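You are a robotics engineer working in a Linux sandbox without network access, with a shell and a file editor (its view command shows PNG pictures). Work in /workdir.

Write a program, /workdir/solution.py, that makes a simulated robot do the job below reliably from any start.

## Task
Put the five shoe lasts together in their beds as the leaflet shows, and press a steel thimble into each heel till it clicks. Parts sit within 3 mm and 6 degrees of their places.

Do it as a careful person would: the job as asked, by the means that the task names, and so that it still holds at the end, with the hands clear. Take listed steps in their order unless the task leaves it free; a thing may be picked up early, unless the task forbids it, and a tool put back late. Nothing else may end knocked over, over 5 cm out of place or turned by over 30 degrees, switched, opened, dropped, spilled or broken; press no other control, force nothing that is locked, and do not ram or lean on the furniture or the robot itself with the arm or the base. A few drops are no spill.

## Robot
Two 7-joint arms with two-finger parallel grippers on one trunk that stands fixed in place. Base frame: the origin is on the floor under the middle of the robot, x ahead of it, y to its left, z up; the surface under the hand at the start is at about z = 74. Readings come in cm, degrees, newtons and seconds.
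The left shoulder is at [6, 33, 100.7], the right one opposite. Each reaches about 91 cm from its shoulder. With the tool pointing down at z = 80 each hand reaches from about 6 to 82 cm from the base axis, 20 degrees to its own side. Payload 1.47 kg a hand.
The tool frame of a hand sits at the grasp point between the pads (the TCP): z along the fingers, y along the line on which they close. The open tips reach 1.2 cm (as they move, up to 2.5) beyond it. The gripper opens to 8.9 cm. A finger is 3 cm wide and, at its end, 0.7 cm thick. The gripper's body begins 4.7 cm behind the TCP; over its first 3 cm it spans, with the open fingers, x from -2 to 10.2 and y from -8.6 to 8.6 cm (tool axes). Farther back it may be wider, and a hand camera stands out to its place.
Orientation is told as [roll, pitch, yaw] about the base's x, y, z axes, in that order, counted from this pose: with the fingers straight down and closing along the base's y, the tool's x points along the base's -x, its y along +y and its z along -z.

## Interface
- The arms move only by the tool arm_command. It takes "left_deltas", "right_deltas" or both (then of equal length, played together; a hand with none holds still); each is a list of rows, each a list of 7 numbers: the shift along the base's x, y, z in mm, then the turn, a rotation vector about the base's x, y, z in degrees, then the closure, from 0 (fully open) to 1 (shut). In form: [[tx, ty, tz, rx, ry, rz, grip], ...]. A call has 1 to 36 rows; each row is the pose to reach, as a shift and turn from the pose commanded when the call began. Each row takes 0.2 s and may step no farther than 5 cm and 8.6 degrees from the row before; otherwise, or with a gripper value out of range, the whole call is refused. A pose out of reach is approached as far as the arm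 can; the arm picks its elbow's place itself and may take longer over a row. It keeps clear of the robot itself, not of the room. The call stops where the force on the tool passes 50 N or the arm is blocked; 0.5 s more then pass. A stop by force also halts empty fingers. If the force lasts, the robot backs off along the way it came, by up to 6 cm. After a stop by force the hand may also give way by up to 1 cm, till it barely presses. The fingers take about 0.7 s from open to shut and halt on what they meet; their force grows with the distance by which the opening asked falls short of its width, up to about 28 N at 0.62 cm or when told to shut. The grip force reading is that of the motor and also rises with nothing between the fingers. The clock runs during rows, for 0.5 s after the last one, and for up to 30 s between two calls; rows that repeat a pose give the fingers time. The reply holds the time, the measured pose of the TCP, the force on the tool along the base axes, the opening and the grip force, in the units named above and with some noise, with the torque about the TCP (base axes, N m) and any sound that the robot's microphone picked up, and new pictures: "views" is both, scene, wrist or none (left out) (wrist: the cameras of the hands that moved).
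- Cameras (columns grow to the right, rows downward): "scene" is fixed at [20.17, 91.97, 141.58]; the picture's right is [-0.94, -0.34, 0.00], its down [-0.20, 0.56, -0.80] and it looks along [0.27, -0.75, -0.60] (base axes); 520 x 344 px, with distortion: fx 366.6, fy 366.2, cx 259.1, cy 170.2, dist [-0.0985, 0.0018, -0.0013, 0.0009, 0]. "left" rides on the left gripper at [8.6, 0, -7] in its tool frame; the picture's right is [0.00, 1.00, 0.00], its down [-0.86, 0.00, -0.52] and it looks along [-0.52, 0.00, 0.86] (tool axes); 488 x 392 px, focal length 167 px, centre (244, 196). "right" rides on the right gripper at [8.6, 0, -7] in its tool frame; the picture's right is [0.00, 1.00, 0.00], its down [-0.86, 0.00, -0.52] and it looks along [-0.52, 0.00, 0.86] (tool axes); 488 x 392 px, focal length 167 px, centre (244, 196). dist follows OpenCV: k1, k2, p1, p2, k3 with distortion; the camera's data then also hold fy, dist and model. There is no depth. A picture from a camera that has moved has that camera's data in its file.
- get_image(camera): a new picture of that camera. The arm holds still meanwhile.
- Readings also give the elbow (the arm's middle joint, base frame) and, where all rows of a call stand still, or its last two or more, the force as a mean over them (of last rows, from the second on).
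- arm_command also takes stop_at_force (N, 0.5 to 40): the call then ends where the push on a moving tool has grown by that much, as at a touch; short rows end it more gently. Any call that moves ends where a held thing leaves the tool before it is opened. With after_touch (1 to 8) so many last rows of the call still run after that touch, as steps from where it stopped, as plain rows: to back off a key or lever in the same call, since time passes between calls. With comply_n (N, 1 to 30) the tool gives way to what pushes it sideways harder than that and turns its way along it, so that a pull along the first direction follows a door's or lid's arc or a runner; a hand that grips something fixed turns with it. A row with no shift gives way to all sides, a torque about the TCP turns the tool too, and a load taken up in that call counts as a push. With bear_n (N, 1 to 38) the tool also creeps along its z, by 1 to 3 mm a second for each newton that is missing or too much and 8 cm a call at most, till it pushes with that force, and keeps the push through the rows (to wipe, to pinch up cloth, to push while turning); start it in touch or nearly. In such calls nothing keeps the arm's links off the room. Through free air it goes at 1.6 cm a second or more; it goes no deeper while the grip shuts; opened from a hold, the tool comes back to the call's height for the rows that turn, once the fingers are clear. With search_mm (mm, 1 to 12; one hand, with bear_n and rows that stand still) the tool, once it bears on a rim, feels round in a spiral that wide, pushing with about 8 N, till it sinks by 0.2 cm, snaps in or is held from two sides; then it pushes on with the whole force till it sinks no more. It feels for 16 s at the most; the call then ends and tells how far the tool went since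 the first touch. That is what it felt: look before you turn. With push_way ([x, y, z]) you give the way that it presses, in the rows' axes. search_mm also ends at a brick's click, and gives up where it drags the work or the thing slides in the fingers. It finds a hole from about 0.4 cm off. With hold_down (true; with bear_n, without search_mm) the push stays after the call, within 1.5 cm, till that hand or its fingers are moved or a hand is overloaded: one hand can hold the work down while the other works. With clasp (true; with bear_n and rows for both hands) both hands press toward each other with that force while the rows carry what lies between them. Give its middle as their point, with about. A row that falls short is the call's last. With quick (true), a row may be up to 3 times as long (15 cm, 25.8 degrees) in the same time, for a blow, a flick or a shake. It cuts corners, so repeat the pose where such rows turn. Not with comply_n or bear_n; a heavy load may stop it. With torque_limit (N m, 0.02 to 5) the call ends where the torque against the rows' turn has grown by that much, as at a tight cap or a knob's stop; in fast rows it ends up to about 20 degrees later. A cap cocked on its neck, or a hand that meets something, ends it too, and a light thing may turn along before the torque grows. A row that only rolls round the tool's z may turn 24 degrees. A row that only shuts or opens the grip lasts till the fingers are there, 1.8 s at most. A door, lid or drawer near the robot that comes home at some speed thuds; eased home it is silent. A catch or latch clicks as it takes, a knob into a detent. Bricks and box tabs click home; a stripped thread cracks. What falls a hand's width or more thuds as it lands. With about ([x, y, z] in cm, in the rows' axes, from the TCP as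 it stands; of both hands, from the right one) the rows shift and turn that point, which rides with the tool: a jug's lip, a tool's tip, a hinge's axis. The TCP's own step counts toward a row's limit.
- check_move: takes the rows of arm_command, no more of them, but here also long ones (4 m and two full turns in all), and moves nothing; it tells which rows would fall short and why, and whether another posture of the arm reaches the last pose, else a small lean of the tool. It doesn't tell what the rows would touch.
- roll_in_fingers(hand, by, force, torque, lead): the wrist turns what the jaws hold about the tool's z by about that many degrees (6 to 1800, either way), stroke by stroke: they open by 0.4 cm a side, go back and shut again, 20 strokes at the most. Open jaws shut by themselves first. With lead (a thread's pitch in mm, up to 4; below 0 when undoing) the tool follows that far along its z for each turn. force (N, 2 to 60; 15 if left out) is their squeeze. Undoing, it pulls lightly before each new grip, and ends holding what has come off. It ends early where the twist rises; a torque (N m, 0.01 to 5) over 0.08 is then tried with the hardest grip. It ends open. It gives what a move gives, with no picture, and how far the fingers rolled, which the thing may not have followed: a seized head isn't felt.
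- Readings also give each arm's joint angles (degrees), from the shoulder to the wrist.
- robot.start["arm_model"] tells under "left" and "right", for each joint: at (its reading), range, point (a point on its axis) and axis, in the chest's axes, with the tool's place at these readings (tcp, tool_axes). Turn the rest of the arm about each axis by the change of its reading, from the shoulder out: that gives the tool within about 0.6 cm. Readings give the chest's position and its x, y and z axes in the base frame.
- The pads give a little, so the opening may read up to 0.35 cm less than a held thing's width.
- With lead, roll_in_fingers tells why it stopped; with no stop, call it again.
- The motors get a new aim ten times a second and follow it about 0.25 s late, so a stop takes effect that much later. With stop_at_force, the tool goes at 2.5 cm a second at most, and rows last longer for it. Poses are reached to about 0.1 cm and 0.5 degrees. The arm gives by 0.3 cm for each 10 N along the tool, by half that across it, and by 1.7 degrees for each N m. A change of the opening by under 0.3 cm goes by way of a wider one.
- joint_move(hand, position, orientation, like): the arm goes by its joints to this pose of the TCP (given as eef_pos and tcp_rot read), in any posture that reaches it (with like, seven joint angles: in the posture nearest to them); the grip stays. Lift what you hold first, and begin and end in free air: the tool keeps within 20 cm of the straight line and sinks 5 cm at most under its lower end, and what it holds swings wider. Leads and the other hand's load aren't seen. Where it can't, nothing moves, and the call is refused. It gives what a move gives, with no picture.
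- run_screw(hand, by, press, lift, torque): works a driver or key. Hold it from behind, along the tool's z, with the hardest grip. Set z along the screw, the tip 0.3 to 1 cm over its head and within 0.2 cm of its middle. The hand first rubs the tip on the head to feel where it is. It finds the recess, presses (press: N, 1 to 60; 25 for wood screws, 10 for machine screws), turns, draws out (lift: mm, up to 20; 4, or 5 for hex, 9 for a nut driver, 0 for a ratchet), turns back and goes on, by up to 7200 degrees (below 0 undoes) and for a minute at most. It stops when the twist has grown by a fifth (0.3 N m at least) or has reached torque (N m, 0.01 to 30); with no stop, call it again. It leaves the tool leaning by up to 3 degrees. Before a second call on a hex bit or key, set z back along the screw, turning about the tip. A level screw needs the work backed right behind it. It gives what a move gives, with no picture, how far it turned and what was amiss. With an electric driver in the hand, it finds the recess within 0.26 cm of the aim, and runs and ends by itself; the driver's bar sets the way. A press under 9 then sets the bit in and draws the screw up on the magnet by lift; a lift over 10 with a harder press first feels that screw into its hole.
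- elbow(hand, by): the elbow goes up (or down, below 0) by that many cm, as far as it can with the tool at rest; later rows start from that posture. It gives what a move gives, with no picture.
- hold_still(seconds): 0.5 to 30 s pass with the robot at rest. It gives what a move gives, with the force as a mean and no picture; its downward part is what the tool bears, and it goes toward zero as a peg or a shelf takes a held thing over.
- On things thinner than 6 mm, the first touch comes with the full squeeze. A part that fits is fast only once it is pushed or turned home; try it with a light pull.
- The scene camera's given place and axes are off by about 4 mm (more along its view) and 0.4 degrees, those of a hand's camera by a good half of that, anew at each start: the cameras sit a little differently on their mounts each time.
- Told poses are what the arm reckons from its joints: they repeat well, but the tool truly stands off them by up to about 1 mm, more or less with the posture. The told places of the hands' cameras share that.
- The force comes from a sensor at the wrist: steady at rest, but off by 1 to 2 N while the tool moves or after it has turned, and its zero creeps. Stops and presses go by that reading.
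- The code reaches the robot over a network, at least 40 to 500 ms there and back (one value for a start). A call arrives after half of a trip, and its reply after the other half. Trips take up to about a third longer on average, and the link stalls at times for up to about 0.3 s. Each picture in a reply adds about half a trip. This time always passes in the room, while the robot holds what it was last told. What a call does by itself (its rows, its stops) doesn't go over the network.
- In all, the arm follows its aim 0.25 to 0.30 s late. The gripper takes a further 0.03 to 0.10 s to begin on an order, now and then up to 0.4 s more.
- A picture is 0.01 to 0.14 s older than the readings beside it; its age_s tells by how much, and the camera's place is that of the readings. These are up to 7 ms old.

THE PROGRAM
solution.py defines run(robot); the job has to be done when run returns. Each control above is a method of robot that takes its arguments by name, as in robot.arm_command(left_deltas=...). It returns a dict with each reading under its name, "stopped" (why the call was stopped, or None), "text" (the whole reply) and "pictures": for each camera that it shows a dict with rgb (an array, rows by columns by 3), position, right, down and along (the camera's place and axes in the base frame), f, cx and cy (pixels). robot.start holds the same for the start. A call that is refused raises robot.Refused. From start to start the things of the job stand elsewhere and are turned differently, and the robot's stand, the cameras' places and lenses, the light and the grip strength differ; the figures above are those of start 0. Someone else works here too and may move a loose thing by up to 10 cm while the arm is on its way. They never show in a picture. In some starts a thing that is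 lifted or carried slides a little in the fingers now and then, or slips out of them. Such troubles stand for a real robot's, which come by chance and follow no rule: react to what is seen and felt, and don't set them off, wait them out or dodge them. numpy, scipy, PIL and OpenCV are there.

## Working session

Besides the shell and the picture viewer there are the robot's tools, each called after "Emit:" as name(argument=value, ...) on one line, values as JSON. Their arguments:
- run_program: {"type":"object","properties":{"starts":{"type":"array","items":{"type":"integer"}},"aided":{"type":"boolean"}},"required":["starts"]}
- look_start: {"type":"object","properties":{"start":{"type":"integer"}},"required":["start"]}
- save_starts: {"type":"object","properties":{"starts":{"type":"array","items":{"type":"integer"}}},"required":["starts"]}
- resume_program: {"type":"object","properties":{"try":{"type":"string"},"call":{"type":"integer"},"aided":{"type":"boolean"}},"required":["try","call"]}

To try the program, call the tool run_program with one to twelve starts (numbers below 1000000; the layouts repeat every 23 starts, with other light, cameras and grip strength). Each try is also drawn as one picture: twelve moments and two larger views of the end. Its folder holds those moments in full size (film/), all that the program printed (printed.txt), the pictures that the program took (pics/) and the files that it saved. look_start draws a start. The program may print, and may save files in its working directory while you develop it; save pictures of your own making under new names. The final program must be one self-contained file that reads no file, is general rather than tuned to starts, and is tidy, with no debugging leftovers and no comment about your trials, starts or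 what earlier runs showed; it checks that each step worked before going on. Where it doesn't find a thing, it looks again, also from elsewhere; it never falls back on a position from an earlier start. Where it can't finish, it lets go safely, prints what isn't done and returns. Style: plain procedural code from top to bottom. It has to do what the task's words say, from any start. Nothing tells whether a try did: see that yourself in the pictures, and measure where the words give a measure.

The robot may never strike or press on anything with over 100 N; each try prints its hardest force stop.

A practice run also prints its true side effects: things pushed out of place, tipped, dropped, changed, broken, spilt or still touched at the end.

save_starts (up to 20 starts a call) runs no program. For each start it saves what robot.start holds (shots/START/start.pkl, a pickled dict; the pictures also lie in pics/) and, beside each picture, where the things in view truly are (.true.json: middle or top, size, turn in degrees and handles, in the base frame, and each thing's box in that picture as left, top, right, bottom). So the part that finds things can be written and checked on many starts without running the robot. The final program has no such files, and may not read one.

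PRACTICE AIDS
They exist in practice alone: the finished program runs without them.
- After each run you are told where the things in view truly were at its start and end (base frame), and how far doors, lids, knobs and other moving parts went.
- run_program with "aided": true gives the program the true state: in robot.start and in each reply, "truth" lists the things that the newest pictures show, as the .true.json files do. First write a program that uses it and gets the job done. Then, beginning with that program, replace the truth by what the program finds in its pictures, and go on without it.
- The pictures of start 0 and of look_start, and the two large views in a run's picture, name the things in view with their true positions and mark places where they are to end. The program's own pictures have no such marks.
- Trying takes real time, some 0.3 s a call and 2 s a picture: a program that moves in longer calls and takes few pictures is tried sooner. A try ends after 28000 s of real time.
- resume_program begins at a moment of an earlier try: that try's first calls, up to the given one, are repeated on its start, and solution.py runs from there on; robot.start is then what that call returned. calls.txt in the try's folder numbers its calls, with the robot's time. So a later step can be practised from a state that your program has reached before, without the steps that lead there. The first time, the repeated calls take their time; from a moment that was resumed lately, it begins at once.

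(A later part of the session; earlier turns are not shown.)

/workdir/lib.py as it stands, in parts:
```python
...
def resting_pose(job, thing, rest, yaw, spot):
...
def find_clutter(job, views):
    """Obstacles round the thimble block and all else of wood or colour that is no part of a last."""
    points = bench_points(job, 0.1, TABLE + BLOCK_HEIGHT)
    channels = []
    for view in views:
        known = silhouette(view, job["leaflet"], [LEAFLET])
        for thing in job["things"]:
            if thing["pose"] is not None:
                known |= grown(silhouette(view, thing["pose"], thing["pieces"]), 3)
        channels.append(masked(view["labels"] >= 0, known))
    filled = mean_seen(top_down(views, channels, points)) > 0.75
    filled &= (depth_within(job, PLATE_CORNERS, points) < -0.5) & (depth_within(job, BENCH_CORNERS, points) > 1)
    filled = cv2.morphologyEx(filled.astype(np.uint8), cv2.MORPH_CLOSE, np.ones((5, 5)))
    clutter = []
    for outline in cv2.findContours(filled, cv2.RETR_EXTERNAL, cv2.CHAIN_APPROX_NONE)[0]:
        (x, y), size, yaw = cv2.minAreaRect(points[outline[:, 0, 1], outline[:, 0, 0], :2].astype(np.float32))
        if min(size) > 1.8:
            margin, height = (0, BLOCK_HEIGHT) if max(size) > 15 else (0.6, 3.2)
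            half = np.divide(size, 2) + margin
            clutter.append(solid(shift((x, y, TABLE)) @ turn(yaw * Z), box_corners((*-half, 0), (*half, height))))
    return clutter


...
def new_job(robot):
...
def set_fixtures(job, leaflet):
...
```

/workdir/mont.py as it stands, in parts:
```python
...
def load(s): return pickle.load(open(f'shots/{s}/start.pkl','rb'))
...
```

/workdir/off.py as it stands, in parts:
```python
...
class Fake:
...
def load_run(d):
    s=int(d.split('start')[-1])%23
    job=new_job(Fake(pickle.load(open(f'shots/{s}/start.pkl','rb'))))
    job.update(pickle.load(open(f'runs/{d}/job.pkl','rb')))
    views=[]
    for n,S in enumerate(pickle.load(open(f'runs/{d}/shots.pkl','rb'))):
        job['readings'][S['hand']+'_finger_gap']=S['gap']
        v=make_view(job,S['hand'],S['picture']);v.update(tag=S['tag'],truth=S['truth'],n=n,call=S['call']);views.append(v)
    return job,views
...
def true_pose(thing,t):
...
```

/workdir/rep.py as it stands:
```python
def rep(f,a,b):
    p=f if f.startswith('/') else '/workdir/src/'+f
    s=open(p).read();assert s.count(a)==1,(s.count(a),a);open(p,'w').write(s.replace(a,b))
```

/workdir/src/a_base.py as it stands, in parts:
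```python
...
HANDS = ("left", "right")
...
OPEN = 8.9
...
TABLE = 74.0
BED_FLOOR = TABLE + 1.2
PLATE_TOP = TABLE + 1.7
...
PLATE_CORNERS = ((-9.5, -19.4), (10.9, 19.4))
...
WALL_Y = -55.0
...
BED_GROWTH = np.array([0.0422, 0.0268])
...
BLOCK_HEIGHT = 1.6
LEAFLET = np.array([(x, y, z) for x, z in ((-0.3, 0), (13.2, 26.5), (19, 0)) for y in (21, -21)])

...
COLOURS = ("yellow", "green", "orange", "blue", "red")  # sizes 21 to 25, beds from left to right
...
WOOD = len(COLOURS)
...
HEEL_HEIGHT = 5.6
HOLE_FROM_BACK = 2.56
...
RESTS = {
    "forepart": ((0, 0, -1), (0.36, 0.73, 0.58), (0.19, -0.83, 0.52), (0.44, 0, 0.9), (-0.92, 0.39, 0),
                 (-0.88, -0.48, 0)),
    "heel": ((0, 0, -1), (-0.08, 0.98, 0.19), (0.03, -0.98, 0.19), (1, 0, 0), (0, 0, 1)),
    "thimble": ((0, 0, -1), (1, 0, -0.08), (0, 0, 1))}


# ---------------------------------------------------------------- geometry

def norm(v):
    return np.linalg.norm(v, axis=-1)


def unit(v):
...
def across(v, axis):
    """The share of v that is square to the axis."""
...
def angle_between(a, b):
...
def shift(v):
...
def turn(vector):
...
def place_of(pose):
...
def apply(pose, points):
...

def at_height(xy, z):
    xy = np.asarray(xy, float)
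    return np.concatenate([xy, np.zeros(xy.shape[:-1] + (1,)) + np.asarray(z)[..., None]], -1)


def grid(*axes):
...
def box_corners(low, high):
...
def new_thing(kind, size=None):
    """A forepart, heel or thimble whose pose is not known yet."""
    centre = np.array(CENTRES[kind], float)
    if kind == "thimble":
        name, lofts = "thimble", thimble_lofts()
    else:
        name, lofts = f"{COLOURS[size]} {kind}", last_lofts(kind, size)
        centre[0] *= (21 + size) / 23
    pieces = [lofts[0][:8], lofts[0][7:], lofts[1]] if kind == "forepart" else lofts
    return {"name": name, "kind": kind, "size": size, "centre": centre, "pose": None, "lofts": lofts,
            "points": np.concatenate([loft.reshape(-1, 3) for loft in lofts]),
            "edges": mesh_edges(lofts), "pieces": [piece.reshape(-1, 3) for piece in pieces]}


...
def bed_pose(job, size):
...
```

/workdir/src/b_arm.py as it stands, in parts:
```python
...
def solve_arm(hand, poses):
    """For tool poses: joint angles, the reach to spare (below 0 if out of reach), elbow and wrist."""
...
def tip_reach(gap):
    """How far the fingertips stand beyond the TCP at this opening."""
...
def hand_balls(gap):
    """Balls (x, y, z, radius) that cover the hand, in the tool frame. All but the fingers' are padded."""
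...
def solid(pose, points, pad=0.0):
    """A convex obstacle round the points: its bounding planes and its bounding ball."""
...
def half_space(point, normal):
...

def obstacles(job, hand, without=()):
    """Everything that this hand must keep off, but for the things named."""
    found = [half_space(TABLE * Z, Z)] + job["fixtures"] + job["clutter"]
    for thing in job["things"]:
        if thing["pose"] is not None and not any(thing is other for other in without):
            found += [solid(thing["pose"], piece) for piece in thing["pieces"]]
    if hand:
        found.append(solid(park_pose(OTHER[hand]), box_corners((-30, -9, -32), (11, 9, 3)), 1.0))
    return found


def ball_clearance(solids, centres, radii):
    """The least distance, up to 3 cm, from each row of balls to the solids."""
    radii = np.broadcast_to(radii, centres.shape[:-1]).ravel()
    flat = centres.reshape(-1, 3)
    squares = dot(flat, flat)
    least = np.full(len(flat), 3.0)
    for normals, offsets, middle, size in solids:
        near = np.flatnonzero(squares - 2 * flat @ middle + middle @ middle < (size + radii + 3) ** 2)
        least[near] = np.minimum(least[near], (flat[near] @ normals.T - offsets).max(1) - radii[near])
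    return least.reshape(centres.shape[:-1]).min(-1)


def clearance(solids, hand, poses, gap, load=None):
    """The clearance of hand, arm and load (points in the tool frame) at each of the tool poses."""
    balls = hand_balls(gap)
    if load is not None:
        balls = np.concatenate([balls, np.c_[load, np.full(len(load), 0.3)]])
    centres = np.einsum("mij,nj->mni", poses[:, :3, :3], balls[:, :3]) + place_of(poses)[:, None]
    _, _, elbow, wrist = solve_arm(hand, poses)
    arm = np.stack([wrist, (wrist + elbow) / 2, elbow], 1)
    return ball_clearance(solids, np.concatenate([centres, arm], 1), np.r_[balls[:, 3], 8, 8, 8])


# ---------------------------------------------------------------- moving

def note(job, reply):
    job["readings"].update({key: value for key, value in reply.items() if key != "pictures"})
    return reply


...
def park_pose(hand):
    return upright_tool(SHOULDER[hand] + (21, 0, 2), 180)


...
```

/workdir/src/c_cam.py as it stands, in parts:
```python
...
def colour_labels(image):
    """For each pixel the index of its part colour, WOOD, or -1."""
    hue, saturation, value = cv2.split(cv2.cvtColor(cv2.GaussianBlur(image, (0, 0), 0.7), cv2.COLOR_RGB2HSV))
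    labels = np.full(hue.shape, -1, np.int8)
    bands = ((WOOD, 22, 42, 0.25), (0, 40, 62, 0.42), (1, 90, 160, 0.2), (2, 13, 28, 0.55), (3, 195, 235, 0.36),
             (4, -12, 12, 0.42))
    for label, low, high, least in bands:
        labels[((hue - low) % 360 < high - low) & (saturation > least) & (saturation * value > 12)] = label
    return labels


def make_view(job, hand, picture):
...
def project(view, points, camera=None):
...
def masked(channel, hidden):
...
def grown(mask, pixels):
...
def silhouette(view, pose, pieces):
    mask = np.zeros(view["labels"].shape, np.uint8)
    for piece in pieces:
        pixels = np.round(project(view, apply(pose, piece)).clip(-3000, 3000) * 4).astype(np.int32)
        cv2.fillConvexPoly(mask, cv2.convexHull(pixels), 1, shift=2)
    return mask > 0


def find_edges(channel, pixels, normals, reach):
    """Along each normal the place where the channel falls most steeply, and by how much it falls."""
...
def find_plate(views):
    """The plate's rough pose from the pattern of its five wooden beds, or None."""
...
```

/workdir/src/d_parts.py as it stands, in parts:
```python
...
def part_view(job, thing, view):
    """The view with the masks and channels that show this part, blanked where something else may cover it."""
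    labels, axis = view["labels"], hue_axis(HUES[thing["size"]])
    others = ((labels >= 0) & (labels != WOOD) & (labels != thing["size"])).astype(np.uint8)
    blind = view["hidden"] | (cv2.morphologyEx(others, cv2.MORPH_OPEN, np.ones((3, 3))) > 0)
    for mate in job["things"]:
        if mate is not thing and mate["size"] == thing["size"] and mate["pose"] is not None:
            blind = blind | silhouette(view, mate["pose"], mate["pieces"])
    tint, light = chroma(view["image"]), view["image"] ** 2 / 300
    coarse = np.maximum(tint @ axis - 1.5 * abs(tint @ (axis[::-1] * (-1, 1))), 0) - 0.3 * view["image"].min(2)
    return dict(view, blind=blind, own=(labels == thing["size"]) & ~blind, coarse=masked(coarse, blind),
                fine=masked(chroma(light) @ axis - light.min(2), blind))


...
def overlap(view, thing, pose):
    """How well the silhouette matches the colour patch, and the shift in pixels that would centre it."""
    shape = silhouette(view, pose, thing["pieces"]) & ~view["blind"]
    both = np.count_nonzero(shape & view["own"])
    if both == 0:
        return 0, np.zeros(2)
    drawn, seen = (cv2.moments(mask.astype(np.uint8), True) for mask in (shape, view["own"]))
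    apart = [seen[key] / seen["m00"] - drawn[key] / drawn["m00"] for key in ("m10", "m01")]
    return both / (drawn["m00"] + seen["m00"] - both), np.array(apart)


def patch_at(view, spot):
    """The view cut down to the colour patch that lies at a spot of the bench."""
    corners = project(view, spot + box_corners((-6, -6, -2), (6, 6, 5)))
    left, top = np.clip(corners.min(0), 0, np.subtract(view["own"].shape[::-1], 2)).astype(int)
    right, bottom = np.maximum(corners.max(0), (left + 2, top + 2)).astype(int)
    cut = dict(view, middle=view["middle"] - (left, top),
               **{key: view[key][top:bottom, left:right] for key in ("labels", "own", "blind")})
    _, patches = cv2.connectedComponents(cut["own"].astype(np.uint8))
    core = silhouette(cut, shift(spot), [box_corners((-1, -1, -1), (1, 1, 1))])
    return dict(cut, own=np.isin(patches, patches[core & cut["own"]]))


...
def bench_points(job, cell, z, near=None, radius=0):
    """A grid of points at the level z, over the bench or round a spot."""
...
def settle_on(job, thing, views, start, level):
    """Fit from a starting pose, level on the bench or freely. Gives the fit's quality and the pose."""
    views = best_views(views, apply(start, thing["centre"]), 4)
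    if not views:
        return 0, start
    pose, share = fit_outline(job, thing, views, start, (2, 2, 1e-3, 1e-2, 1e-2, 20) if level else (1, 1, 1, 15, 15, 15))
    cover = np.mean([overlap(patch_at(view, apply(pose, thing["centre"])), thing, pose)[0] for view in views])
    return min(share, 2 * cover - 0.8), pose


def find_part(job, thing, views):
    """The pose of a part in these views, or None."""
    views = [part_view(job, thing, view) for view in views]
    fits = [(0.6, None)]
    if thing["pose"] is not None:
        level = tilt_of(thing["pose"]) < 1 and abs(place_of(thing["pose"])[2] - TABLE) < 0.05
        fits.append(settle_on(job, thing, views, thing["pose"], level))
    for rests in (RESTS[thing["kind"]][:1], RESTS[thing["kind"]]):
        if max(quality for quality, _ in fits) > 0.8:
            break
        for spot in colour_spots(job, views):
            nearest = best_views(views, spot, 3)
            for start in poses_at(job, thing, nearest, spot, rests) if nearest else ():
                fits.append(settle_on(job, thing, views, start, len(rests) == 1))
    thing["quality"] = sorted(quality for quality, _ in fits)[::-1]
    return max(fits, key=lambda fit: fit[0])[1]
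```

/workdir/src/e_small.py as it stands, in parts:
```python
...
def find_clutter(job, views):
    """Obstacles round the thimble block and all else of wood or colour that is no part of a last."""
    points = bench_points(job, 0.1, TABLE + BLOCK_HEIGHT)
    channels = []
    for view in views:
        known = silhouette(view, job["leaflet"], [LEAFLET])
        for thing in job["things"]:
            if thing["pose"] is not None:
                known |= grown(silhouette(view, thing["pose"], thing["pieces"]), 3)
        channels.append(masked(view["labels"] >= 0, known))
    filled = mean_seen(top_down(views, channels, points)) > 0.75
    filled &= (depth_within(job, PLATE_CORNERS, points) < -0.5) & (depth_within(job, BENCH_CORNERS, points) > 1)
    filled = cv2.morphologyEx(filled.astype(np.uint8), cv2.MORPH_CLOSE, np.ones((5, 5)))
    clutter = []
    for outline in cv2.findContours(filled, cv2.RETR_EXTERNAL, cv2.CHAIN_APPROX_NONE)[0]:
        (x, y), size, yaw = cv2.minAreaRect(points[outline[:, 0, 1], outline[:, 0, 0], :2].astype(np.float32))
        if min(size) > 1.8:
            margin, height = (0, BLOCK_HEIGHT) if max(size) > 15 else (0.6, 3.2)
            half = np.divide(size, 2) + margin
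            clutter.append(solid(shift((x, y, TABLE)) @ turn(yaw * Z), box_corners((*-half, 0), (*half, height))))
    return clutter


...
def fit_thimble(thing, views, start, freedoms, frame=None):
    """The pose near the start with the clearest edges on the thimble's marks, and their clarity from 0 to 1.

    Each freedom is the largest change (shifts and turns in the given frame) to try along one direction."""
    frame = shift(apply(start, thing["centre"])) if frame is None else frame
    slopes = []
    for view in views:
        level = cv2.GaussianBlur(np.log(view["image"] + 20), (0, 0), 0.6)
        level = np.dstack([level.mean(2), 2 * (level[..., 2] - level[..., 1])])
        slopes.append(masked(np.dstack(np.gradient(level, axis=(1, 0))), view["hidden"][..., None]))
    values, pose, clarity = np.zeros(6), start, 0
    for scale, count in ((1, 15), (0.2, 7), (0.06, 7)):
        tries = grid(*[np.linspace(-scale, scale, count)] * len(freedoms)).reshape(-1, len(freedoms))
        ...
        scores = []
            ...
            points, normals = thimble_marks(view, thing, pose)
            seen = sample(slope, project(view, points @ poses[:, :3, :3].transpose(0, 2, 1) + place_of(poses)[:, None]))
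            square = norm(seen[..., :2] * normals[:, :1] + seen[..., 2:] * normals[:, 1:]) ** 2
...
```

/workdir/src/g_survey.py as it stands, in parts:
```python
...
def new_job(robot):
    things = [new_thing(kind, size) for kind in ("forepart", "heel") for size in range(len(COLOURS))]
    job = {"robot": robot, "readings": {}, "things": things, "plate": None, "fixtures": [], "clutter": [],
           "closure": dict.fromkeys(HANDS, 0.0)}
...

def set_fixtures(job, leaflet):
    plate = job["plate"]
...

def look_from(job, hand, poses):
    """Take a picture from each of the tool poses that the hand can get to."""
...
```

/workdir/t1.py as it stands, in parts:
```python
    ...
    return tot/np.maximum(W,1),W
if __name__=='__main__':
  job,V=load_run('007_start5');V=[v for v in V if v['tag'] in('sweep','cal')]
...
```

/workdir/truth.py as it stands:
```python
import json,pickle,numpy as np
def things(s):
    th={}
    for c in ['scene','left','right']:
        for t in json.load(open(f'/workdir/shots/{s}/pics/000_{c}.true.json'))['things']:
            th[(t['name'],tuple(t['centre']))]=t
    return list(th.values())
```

View /workdir/v/a.png

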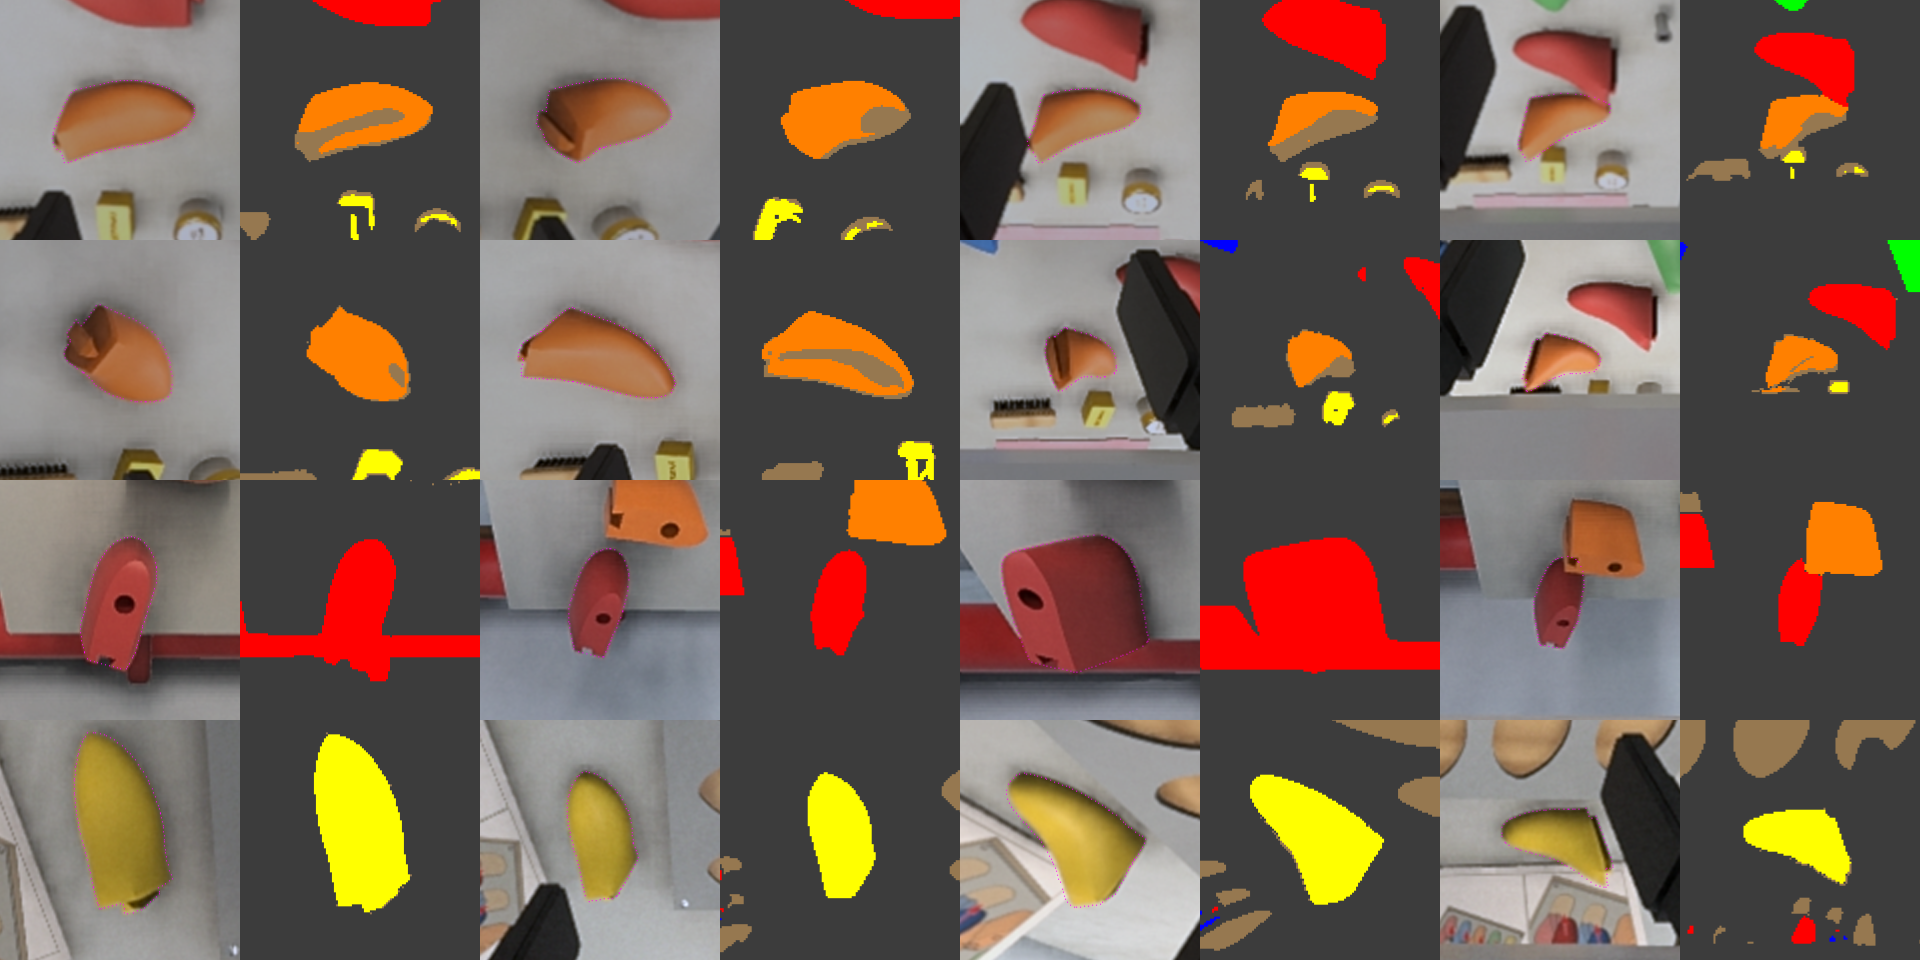

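```bash
cd /workdir && python - <<'E'
from rep import rep
rep('c_cam.py','''    for piece in pieces:
        pixels = np.round(project(view, apply(pose, piece)).clip(-3000, 3000) * 4).astype(np.int32)
        cv2.fillConvexPoly(mask, cv2.convexHull(pixels), 1, shift=2)
''','''    for piece in pieces:
        points = apply(pose, piece)
        points = points[(points - place_of(view["camera"])) @ view["camera"][:3, 2] > 0.3]
        if len(points):
            pixels = np.round(project(view, points).clip(-6000, 6000) * 4).astype(np.int32)
            cv2.fillConvexPoly(mask, cv2.convexHull(pixels), 1, shift=2)
''')
rep('a_base.py','LEAFLET = np.array([(x, y, z) for x, z in ((-0.3, 0), (13.2, 26.5), (19, 0)) for y in (21, -21)])',
 'LEAFLET = np.array([(x, y, z) for x, z in [*np.linspace((-0.3, 0), (13.2, 26.5), 9), (19, 0)]\n                    for y in np.linspace(21, -21, 12)])')
rep('d_parts.py','''    return dict(view, blind=blind, own=(labels == thing["size"]) & ~blind, coarse=masked(coarse, blind),
''','''    bench = bench_points(job, 2, TABLE).reshape(-1, 3)
    unsure = blind | ~silhouette(view, np.eye(4), [bench]) | silhouette(view, job["leaflet"], [LEAFLET])
    if COLOURS[thing["size"]] == "orange":  # its highlights have the colour of wood
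        unsure |= (labels == WOOD) & grown(labels == thing["size"], 8)
    return dict(view, unsure=unsure, own=(labels == thing["size"]) & ~unsure, coarse=masked(coarse, blind),
''')
s=open('src/d_parts.py').read().replace('view["blind"]','view["unsure"]').replace('"own", "blind"','"own", "unsure"').replace('(2, 2, 1e-3, 1e-2, 1e-2, 20)','(2, 2, 0.01, 0.01, 0.01, 20)').replace('TABLE) < 0.05','TABLE) < 0.3')
open('src/d_parts.py','w').write(s)
E
python t3.py | grep -v "^   [01]"
```

```text
007_start0
   yellow forepart [ 0.   -0.04 -0.04] [ 0.   -0.    0.57] [0.85 0.85 0.6  0.3  0.25 0.24] 0.8
   orange forepart [-0.06 -0.09 -0.02] [-0.  -0.  -0.3] [0.84 0.84 0.84 0.6  0.25 0.24] 0.7
   clutter [([4.46, 56.81], 5.69), ([-5.43, 55.57], 4.79), ([-12.8, 55.87], 3.49), ([-13.83, -5.54], 12.67)]
007_start3
   yellow forepart [ 0.   -0.01 -0.02] [-0.    0.    0.12] [0.83 0.83 0.83 0.6  0.33 0.24] 0.8
   orange forepart [ 0.03 -0.04 -0.01] [ 0.   -0.   -0.29] [0.8  0.8  0.8  0.6  0.41 0.4 ] 0.7
   clutter [([4.49, 56.73], 5.33), ([-5.4, 55.44], 4.61), ([-13.13, 56.3], 3.42), ([-15.08, -0.09], 12.53)]
007_start5
   yellow forepart [-0.12  0.08 -0.02] [ 0.   -0.   -0.39] [0.94 0.94 0.94 0.6  0.3  0.28] 0.8
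   clutter [([4.46, 56.74], 5.65), ([-5.45, 55.49], 5.02), ([-12.76, 55.74], 3.48), ([-15.04, -0.06], 12.58)]
007_start16
   yellow forepart [-0.06 -0.03 -0.02] [ 0.   -0.   -0.03] [0.81 0.81 0.6  0.31 0.3  0.28] 0.8
   clutter [([4.38, 56.68], 5.63), ([-5.7, 55.55], 4.58), ([-12.67, 55.69], 3.43), ([-15.07, -0.05], 12.6)]
007_start21
   clutter [([4.46, 56.8], 5.45), ([-5.46, 55.61], 4.61), ([-12.81, 55.7], 3.45), ([-15.06, -0.1], 12.53)]
007_start11
   orange forepart [ 0.08 -0.07 -0.01] [ 0.   -0.   -0.46] [0.81 0.81 0.81 0.6  0.35 0.24] 0.7
   clutter [([4.35, 56.4], 5.42), ([-12.75, 55.73], 3.29), ([-15.05, -0.0], 12.53)]
```

```bash
cd /workdir && python - <<'E'
from rep import rep
rep('c_cam.py','(WOOD, 22, 42, 0.25)','(WOOD, 22, 90, 0.25)')
rep('b_arm.py','SHOULDER[hand] + (21, 0, 2)','SHOULDER[hand] + (29, 0, 14)')
rep('b_arm.py','balls[:, 3], 8, 8, 8]','balls[:, 3], 8, 9, 10.5]')
rep('a_base.py','''    "thimble": ((0, 0, -1), (1, 0, -0.08), (0, 0, 1))}
''','''    "thimble": ((0, 0, -1), (1, 0, -0.08), (0, 0, 1))}
# Ways to grip size 23: the point between the pads, the line on which they close, the width there,
# how far the fingers reach below the point, and a cost.
GRIPS = {
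    "forepart": (((3.3, 0.05, 1.3), Y, 5.3, 0.6, 0), ((1.5, 0.2, 2.6), Y, 4.5, 0.6, 15)),
    "heel": (((-2.6, 0.05, 1.5), Y, 4.15, 0.7, 0), ((-2.6, 0.05, 3.2), Y, 3.85, 0.7, 12),
             ((-3.2, 0, 3), X, 6.45, 1.2, 5), ((-2.6, 0.05, 2.8), Z, 5.6, 1.2, 30)),
    "thimble": (((0, 0, 2.7), Y, 1.6, 1.1, 0), ((0, 0, 2.7), Y, 1.6, 0.6, 8), ((0, 0, 1.4), Y, 1.4, 0.45, 10))}
''')
E
cat > src/f_plan.py <<'E'
# ---------------------------------------------------------------- planning grips

STAGING_COST = 40  # of setting a thing down on the way and gripping it anew
RELEASE = 1.0  # how much the fingers open to let go


def grip_pose(point, closing, pitch, width, under):
    """The tool pose, leaning about the closing line, whose pads cover the point and reach so far below it."""
    down = unit(across(-Z, closing))
    level = np.cross(closing, down)
    pose = np.eye(4)
    pose[:3, :3] = np.stack([level, closing, down], 1)
    pose = pose @ turn(pitch * Y)
    slope, lower = np.tan(np.radians(max(abs(pitch), 0.01))), -1 if pitch > 0 else 1
    covered = min(under / slope, 3 * np.hypot(1, slope) - under * slope)
    corner = point + under * down + lower * level * (covered - under * slope) / 2
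    return shift(corner) @ pose @ shift((-1.5 * lower, 0, -tip_reach(width)))


def grip_options(thing):
    """Rows of cost, width, whether the pads meet the thing squarely, and the tool pose."""
    options = []
    for point, line, width, under, cost in GRIPS[thing["kind"]]:
        stretch = np.ones(3) if thing["kind"] == "thimble" else 1 + np.r_[BED_GROWTH, 0] * (thing["size"] - 2)
        point, width = apply(thing["pose"], point * stretch), width * norm(line * stretch)
        round_thing = thing["kind"] == "thimble" and abs(thing["pose"][2, 2]) > 0.9
        spins = range(0, 360, 15 if round_thing else 180)
        skews = (0,) if round_thing else (0, -12, 12, -24, 24)
        for spin, skew, roll in itertools.product(spins, skews, (0, -12, 12)):
            closing = thing["pose"][:3, :3] @ line
            closing = apply(turn(spin * Z), closing) if round_thing else closing * np.cos(np.radians(spin))
            closing = apply(turn(skew * Z) @ turn(roll * unit(np.cross(closing, Z))), closing)
            if abs(closing[2]) < 0.6:
                for pitch in (0, -10, 10, -20, 20, -30, 30, -38, 38, -45, 45, -52, 52):
                    pose = grip_pose(point, closing, pitch, width, under)
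                    options.append((cost + abs(skew) + 2 * abs(roll), width, skew == roll == 0, pose))
    return options


def posture_cost(hand, paths):
    """The cost of each row of tool poses: it grows with their lean and near the end of the reach."""
    joints, spare, _, _ = solve_arm(hand, paths)
    spare = np.where(np.ptp(joints[..., 6], axis=-1) < 60, spare.min(-1), -1)
    cost = (angle_between(paths[..., 0, :3, 2], -Z) / 12) ** 2 + 5 * np.maximum(2 - spare, 0)
    return np.where(spare > 0, cost + np.maximum(abs(joints[..., 6]).max(-1) - 140, 0) / 2, np.inf)


def crowding_cost(room):
    return 6 / (min(room, 1.3) + 0.2) - 4 if room > 0.03 else np.inf


def way_in(poses, distances):
    """Tool poses backed off along the fingers."""
    return poses[..., None, :, :] @ shift(np.outer(distances, -Z))


def way_up(poses, distances):
    return shift(np.outer(distances, Z)) @ poses[..., None, :, :]


def plan_put(job, hand, thing, grip, width, goals):
    """The cost of the best of the goal poses for a thing that is held so, and that pose."""
    paths = way_up(goals @ np.linalg.inv(grip), (0, 1, 2.5, 4.5, 7))
    costs = posture_cost(hand, paths)
    solids = obstacles(job, hand, [thing])
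    best = (np.inf, None)
    for i in np.argsort(costs):
        if costs[i] < best[0]:
            cost = costs[i] + crowding_cost(clearance(solids, hand, paths[i], min(width + RELEASE, OPEN)).min())
            best = min(best, (cost, goals[i]), key=lambda entry: entry[0])
    return best


def plan_pick(job, thing, goals, limit=np.inf):
    """The cheapest way to grip a thing, counting what it costs to bring it to one of the goals; or None."""
    costs, widths, square, poses = (np.array(column) for column in zip(*grip_options(thing)))
    paths = way_in(poses, (0, 1, 2, 3.5, 5, 7))
    costs = np.array([costs + posture_cost(hand, np.concatenate([paths[:, ::5], way_up(poses, [4])], 1))
                      for hand in HANDS])
    for failed in thing["failed"]:
        costs += 25 * (abs(poses - thing["pose"] @ failed)[:, :3, :3].max((1, 2)) < 0.4)
    solids = {hand: obstacles(job, hand, [thing]) for hand in HANDS}
    own = [solid(thing["pose"], piece) for piece in thing["pieces"]]
    best = None
    for side, i in zip(*np.unravel_index(np.argsort(costs, None), costs.shape)):
        if costs[side, i] >= limit:
            break
        hand = HANDS[side]
        room, opening = max((clearance(solids[hand] + own, hand, paths[i], opening).min()
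                             + 0.01 * clearance(solids[hand][1:] + own, hand, paths[i], opening).min(), opening)
                            for opening in np.minimum(widths[i] + np.array([1.2, 2, 3.2]), OPEN))
        cost = costs[side, i] + crowding_cost(room)
        if cost >= limit:
            continue
        onward = np.inf
        if square[i]:
            onward = plan_put(job, hand, thing, np.linalg.inv(poses[i]) @ thing["pose"], widths[i], goals)[0]
        if cost + min(onward, STAGING_COST) < limit:
            limit = cost + min(onward, STAGING_COST)
            best = {"cost": limit, "hand": hand, "pose": poses[i], "opening": opening, "width": widths[i],
                    "direct": onward < STAGING_COST, "room": room, "square": square[i]}
    return best


def hole_pose(heel):
    """The pose of a thimble whose foot stands in the mouth of this heel's hole."""
    return heel["pose"] @ shift((heel["points"][:, 0].min() + HOLE_FROM_BACK, 0, HEEL_HEIGHT))


E
python - <<'E'
from rep import rep
rep('a_base.py','"pose": None, "lofts": lofts,','"pose": None, "failed": [],')
E
cat > t6.py <<'E'
from off import *
from truth import things
import sys
def true_job(s):
    job=new_job(Fake(pickle.load(open(f'shots/{s}/start.pkl','rb'))));T=things(s);N={t['name'].replace(' last',''):t for t in T}
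    V=[make_view(job,h,job['robot'].start['pictures'][h]) for h in HANDS]
    p=place_of(find_plate(V));job['plate']=shift((round((p[0]-47.6)/5)*5+47.6,round((p[1]-3)/5)*5+3,BED_FLOOR))
    L=[t for t in T if t['name']=='leaflet' and t['centre'][1]<40]
    job['leaflet']=shift((*L[0]['centre'][:2],74))@turn((L[0]['yaw']+90)*Z)@shift(-9.35*X) if L else job['plate']@shift((24,0,-1.2))
    set_fixtures(job,solid(job['leaflet'],LEAFLET,.3))
    for th in job['things']:
        if th['name'] in N: th['pose']=true_pose(th,N[th['name']])
    b=N['thimble block'];job['clutter']=[solid(shift(b['centre'])@turn(b['yaw']*Z),box_corners((-12.5,-2,-.8),(12.5,2,.8)))]
    for x,hx,hy in((4.5,4.8,1.9),(-5.4,2.1,3.1),(-12.8,2.5,2.5)): job['clutter'].append(solid(job['plate']@shift((x,56,-1.2)),box_corners((-hx,-hy,0),(hx,hy,3.2))))
    for t in T:
        if 'steel' in t['name']:
            th=new_thing('thimble');th['pose']=resting_pose(job,th,RESTS['thimble'][int(t['tilt']>5)],{0:186,5:-12,16:193}.get(s,0),np.array(t['centre']));job['things'].append(th)
    return job
if __name__=='__main__':
  for s in map(int,sys.argv[1:]) if sys.argv[1:] else range(23):
    job=true_job(s);t0=time.time();out=[]
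    for n,i in enumerate([2,1,0,4,3,7,6,5,9,8]+list(range(10,len(job['things'])))):
        th=job['things'][i]
        if th['kind']=='thimble': goals=np.concatenate([hole_pose(h)@shift(-.8*Z)@turn(np.outer(range(0,360,15),Z)) for h in job['things'][5:10]])
        else: goals=bed_pose(job,th['size'])[None]
        if th['pose'] is not None:
            p=plan_pick(job,th,goals)
            if p is None: out.append('%s NONE %s'%(th['name'],place_of(th['pose'])))
            elif p['cost']>30: out.append('%s %s c%.0f t%.0f r%.2f %s%s'%(th['name'],p['hand'][0],p['cost'],angle_between(p['pose'][:3,2],-Z),p['room'],'D' if p['direct'] else 'STAGE','' if p['square'] else ' skew'))
        th['pose']=None if th['kind']=='thimble' else goals[0]
    print(s,place_of(job['plate'])[:2],round(time.time()-t0),'; '.join(out),flush=True)
E
python t6.py 0 3 21
```

```text
0 [57.6  3. ] 68 thimble l c51 t45 r0.34 D
3 [67.6  8. ] 30 red forepart l c45 t20 r1.60 STAGE; yellow heel r c102 t52 r0.45 STAGE skew
21 [67.6  8. ] 46 orange forepart NONE [89.74 46.   74.  ]; yellow forepart l c64 t30 r1.45 STAGE skew; red forepart l c32 t10 r1.54 D; blue heel r c53 t38 r1.34 STAGE
```

```bash
cd /workdir && python - <<'E'
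from rep import rep
s=open('src/b_arm.py').read()
a=s.index('def clearance(');b=s.index('# ---------------------------------------------------------------- moving')
s=s[:a]+'''def hand_clearance(solids, poses, gap, load=None):
    """The clearance of the hand and its load (points in the tool frame) at each of the tool poses."""
    balls = hand_balls(gap)
    if load is not None:
        balls = np.concatenate([balls, np.c_[load, np.full(len(load), 0.3)]])
    return ball_clearance(solids, apply_each(poses, balls[:, :3]), balls[:, 3])


def arm_clearance(solids, elbow, wrist):
    return ball_clearance(solids, np.stack([wrist, (wrist + elbow) / 2, elbow], -2), (8, 9, 10.5))


def clearance(solids, hand, poses, gap, load=None):
    return np.minimum(hand_clearance(solids, poses, gap, load), arm_clearance(solids, *solve_arm(hand, poses)[2:]))


'''+s[b:]
a=s.index('def obstacles(');b=s.index('    for thing in job["things"]:',a)
s=s[:a]+'''def obstacles(job, hand, without=()):
    """Everything that this hand must keep off, but for the things named. Bench and plate come first."""
    plate, (low, high) = job["plate"], PLATE_CORNERS
    found = [half_space(TABLE * Z, Z), solid(plate, box_corners((*low, -2), (*high, PLATE_TOP - BED_FLOOR))),
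             half_space(apply(plate, WALL_Y * Y), plate[:3, 1]), solid(job["leaflet"], LEAFLET, 0.3), *job["clutter"]]
'''+s[b:]
s=s.replace('''        least[near] = np''','''        if len(near):
            least[near] = np''')
open('src/b_arm.py','w').write(s)
rep('a_base.py','def at_height(','''def apply_each(poses, points):
    return points @ np.swapaxes(poses[..., :3, :3], -1, -2) + place_of(poses)[..., None, :]


def at_height(''')
rep('e_small.py','points @ poses[:, :3, :3].transpose(0, 2, 1) + place_of(poses)[:, None]','apply_each(poses, points)')
s=open('src/g_survey.py').read()
a=s.index('def set_fixtures');b=s.index('def look_from')
open('src/g_survey.py','w').write((s[:a]+s[b:]).replace('"fixtures": []','"leaflet": None'))
E
sed -i 's/;set_fixtures(job,solid(job\[.leaflet.\],LEAFLET,.3))//; /^    set_fixtures/d' t3.py t6.py
cat > src/f_plan.py <<'E'
# ---------------------------------------------------------------- planning grips

STAGING_COST = 35  # of setting a thing down on the way and gripping it anew
RELEASE = 1.0  # how much the fingers open to let go
PITCHES = (0, -10, 10, -20, 20, -30, 30, -38, 38, -45, 45, -52, 52)
SKEWS = (0, -12, 12, -24, 24)
ROLLS = (0, -12, 12, -24, 24, -32, 32)


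def grip_poses(point, closing, pitch, width, under):
    """Tool poses, leaning about their closing lines, whose pads cover the point and reach so far below it."""
    down = unit(across(-Z, closing))
    level = np.cross(closing, down)
    poses = shift(0 * closing)
    poses[:, :3, :3] = np.stack([level, closing, down], -1)
    slope, lower = np.tan(np.radians(np.maximum(abs(pitch), 0.01))), np.where(pitch > 0, -1, 1)
    covered = np.minimum(under / slope, 3 * np.hypot(1, slope) - under * slope)
    corner = point + under * down + lower * level * (covered - under * slope) / 2
    corner -= down * np.maximum((width / 2 + 0.7) * abs(closing[:, 2:]) - 0.1 * width, 0) / -down[:, 2:]
    return shift(corner) @ poses @ turn(pitch * Y) @ shift(-1.5 * lower * X - tip_reach(width) * Z)


def grip_options(thing):
    """Costs, widths, whether the pads meet the thing squarely, and tool poses of the ways to grip it."""
    options = []
    for point, line, width, under, cost in GRIPS[thing["kind"]]:
        stretch = np.ones(3) if thing["kind"] == "thimble" else 1 + np.r_[BED_GROWTH, 0] * (thing["size"] - 2)
        point, width = apply(thing["pose"], point * stretch), width * norm(line * stretch)
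        line = thing["pose"][:3, :3] @ line
        is_round = thing["kind"] == "thimble" and abs(thing["pose"][2, 2]) > 0.9
        choices = grid((1, -1), range(0, 180, 15) if is_round else SKEWS, ROLLS[:1] if is_round else ROLLS, PITCHES)
        sign, skew, roll, pitch = choices.reshape(-1, 4).T[..., None]
        closing = sign * apply_each(turn(skew * Z) @ turn(roll * unit(np.cross(line, Z))), line[None])[:, 0]
        usable = abs(closing[:, 2]) < 0.6
        amiss = (abs(skew) * (not is_round) + 2 * abs(roll))[usable, 0]
        if usable.any():
            options.append((cost + amiss, width + 0 * amiss, amiss == 0,
                            grip_poses(point, closing[usable], pitch[usable], width, under)))
    return [np.concatenate(column) for column in zip(*options)]


def posture_cost(solids, hand, paths):
    """The cost of each row of tool poses: it grows with their lean and near the end of the reach."""
    joints, spare, elbow, wrist = solve_arm(hand, paths)
    spare = spare.min(-1)
    usable = (spare > 0) & (np.ptp(joints[..., 6], axis=-1) < 60) & (arm_clearance(solids, elbow, wrist).min(-1) > 0.5)
    cost = (angle_between(paths[..., 0, :3, 2], -Z) / 12) ** 2 + 5 * np.maximum(2 - spare, 0)
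    return np.where(usable, cost + np.maximum(abs(joints[..., 6]).max(-1) - 140, 0) / 2, np.inf)


def crowding_cost(solids, path, gap):
    """Grows as the hand comes near things. It may come near bench and plate, but not touch them."""
    if hand_clearance(solids[:2], path, gap).min() < 0.05:
        return np.inf
    room = hand_clearance(solids[2:], path, gap).min()
    return 6 / (min(room, 1.3) + 0.2) - 4 if room > 0.03 else np.inf


def way_in(poses, distances):
    """Tool poses backed off along the fingers."""
    return poses[..., None, :, :] @ shift(np.outer(distances, -Z))


def way_up(poses, distances):
    return shift(np.outer(distances, Z)) @ poses[..., None, :, :]


def plan_put(solids, hand, grip, width, goals):
    """The cost of the best of the goal poses for a thing that is held so, and that pose."""
    paths = way_up(goals @ np.linalg.inv(grip), (0, 1, 2.5, 4.5, 6.5))
    costs = posture_cost(solids, hand, paths[:, ::4])
    least, best = np.inf, None
    for i in np.argsort(costs):
        if costs[i] < least:
            cost = costs[i] + crowding_cost(solids, paths[i], min(width + RELEASE, OPEN))
            if cost < least:
                least, best = cost, goals[i]
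    return least, best


def plan_pick(job, thing, goals, limit=np.inf):
    """The cheapest way to grip a thing, counting what it costs to bring it to one of the goals; or None."""
    costs, widths, square, poses = grip_options(thing)
    for failed in thing["failed"]:
        costs += 25 * (abs(poses - thing["pose"] @ failed)[:, :3, :3].max((1, 2)) < 0.4)
    paths = way_in(poses, (0, 1, 2, 3.5, 5, 7))
    ends = np.concatenate([paths[:, ::5], way_up(poses, [3])], 1)
    solids = {hand: obstacles(job, hand, [thing]) for hand in HANDS}
    costs = np.array([costs + STAGING_COST * ~square + posture_cost(solids[hand], hand, ends) for hand in HANDS])
    own = [solid(thing["pose"], piece) for piece in thing["pieces"]]
    best = None
    for side, i in zip(*np.unravel_index(np.argsort(costs, None), costs.shape)):
        if costs[side, i] >= limit:
            break
        hand = HANDS[side]
        cost, opening = min((costs[side, i] + crowding_cost(solids[hand] + own, paths[i], opening), opening)
                            for opening in np.minimum(widths[i] + np.array([1.2, 2, 3.2]), OPEN))
        onward = np.inf
        if cost < limit and square[i]:
            onward, _ = plan_put(solids[hand], hand, np.linalg.inv(poses[i]) @ thing["pose"], widths[i], goals)
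            cost += min(onward, STAGING_COST)
        if cost < limit:
            limit = cost
            best = {"cost": cost, "hand": hand, "pose": poses[i], "opening": opening, "width": widths[i],
                    "square": square[i], "direct": onward < STAGING_COST}
    return best


def hole_pose(heel):
    """The pose of a thimble whose foot stands in the mouth of this heel's hole."""
    return heel["pose"] @ shift((heel["points"][:, 0].min() + HOLE_FROM_BACK, 0, HEEL_HEIGHT))


E
sed -i "s/ r%.2f / roll%.0f /; s/p\['room'\]/np.degrees(np.arcsin(p['pose'][2,1]))/; s/p\['cost'\]>30/p['cost']>22/" t6.py; (OMP_NUM_THREADS=1 python t6.py $(seq 0 11) > /tmp/a.txt & sleep 3; OMP_NUM_THREADS=1 python t6.py $(seq 12 22) > /tmp/b.txt; wait); cat /tmp/a.txt /tmp/b.txt
```

```text
0 [57.6  3. ] 15 thimble r c47 t0 roll0 STAGE
1 [62.6 -7. ] 10 yellow forepart l c60 t30 roll0 STAGE skew; red forepart l c35 t0 roll0 STAGE; blue forepart l c36 t10 roll0 STAGE
2 [62.6 -2. ] 12 yellow heel r c41 t20 roll0 STAGE
3 [67.6  8. ] 8 red forepart l c40 t20 roll0 STAGE; yellow heel r c97 t52 roll0 STAGE skew
4 [57.6  3. ] 12 
5 [67.6  8. ] 8 red forepart l c26 t10 roll0 D; orange heel r c46 t30 roll0 STAGE; green heel r c78 t52 roll0 STAGE skew; thimble r c71 t38 roll0 STAGE skew
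6 [62.6 -7. ] 11 red forepart l c35 t0 roll0 STAGE; blue forepart l c35 t0 roll0 STAGE
7 [57.6  8. ] 11 yellow heel r c38 t20 roll0 STAGE
8 [62.6  8. ] 12 yellow forepart l c35 t0 roll0 STAGE; red forepart l c23 t0 roll0 D; yellow heel r c35 t0 roll0 STAGE
9 [57.6  3. ] 15 
10 [57.6  3. ] 14 orange forepart l c22 t10 roll0 D
11 [62.6  8. ] 10 yellow forepart l c50 t20 roll0 STAGE skew; orange heel l c47 t30 roll0 STAGE; yellow heel r c36 t0 roll0 STAGE
12 [62.6  3. ] 8 red forepart l c35 t0 roll0 STAGE
13 [57.6 -2. ] 10 blue forepart l c36 t10 roll0 STAGE
14 [57.6 -7. ] 13 red forepart l c35 t0 roll0 STAGE; yellow heel r c46 t30 roll0 STAGE
15 [62.6  8. ] 11 blue forepart l c33 t10 roll0 D
16 [57.6  3. ] 14 thimble r c68 t0 roll0 STAGE skew
17 [62.6 -2. ] 9 
18 [62.6 -2. ] 10 red forepart l c36 t0 roll0 STAGE; orange heel l c26 t38 roll0 DTraceback (most recent call last):
  File "/workdir/t6.py", line 20, in <module>
    job=true_job(s);t0=time.time();out=[]
  File "/workdir/t6.py", line 12, in true_job
    b=N['thimble block'];job['clutter']=[solid(shift(b['centre'])@turn(b['yaw']*Z),box_corners((-12.5,-2,-.8),(12.5,2,.8)))]
      ~^^^^^^^^^^^^^^^^^
KeyError: 'thimble block'
```

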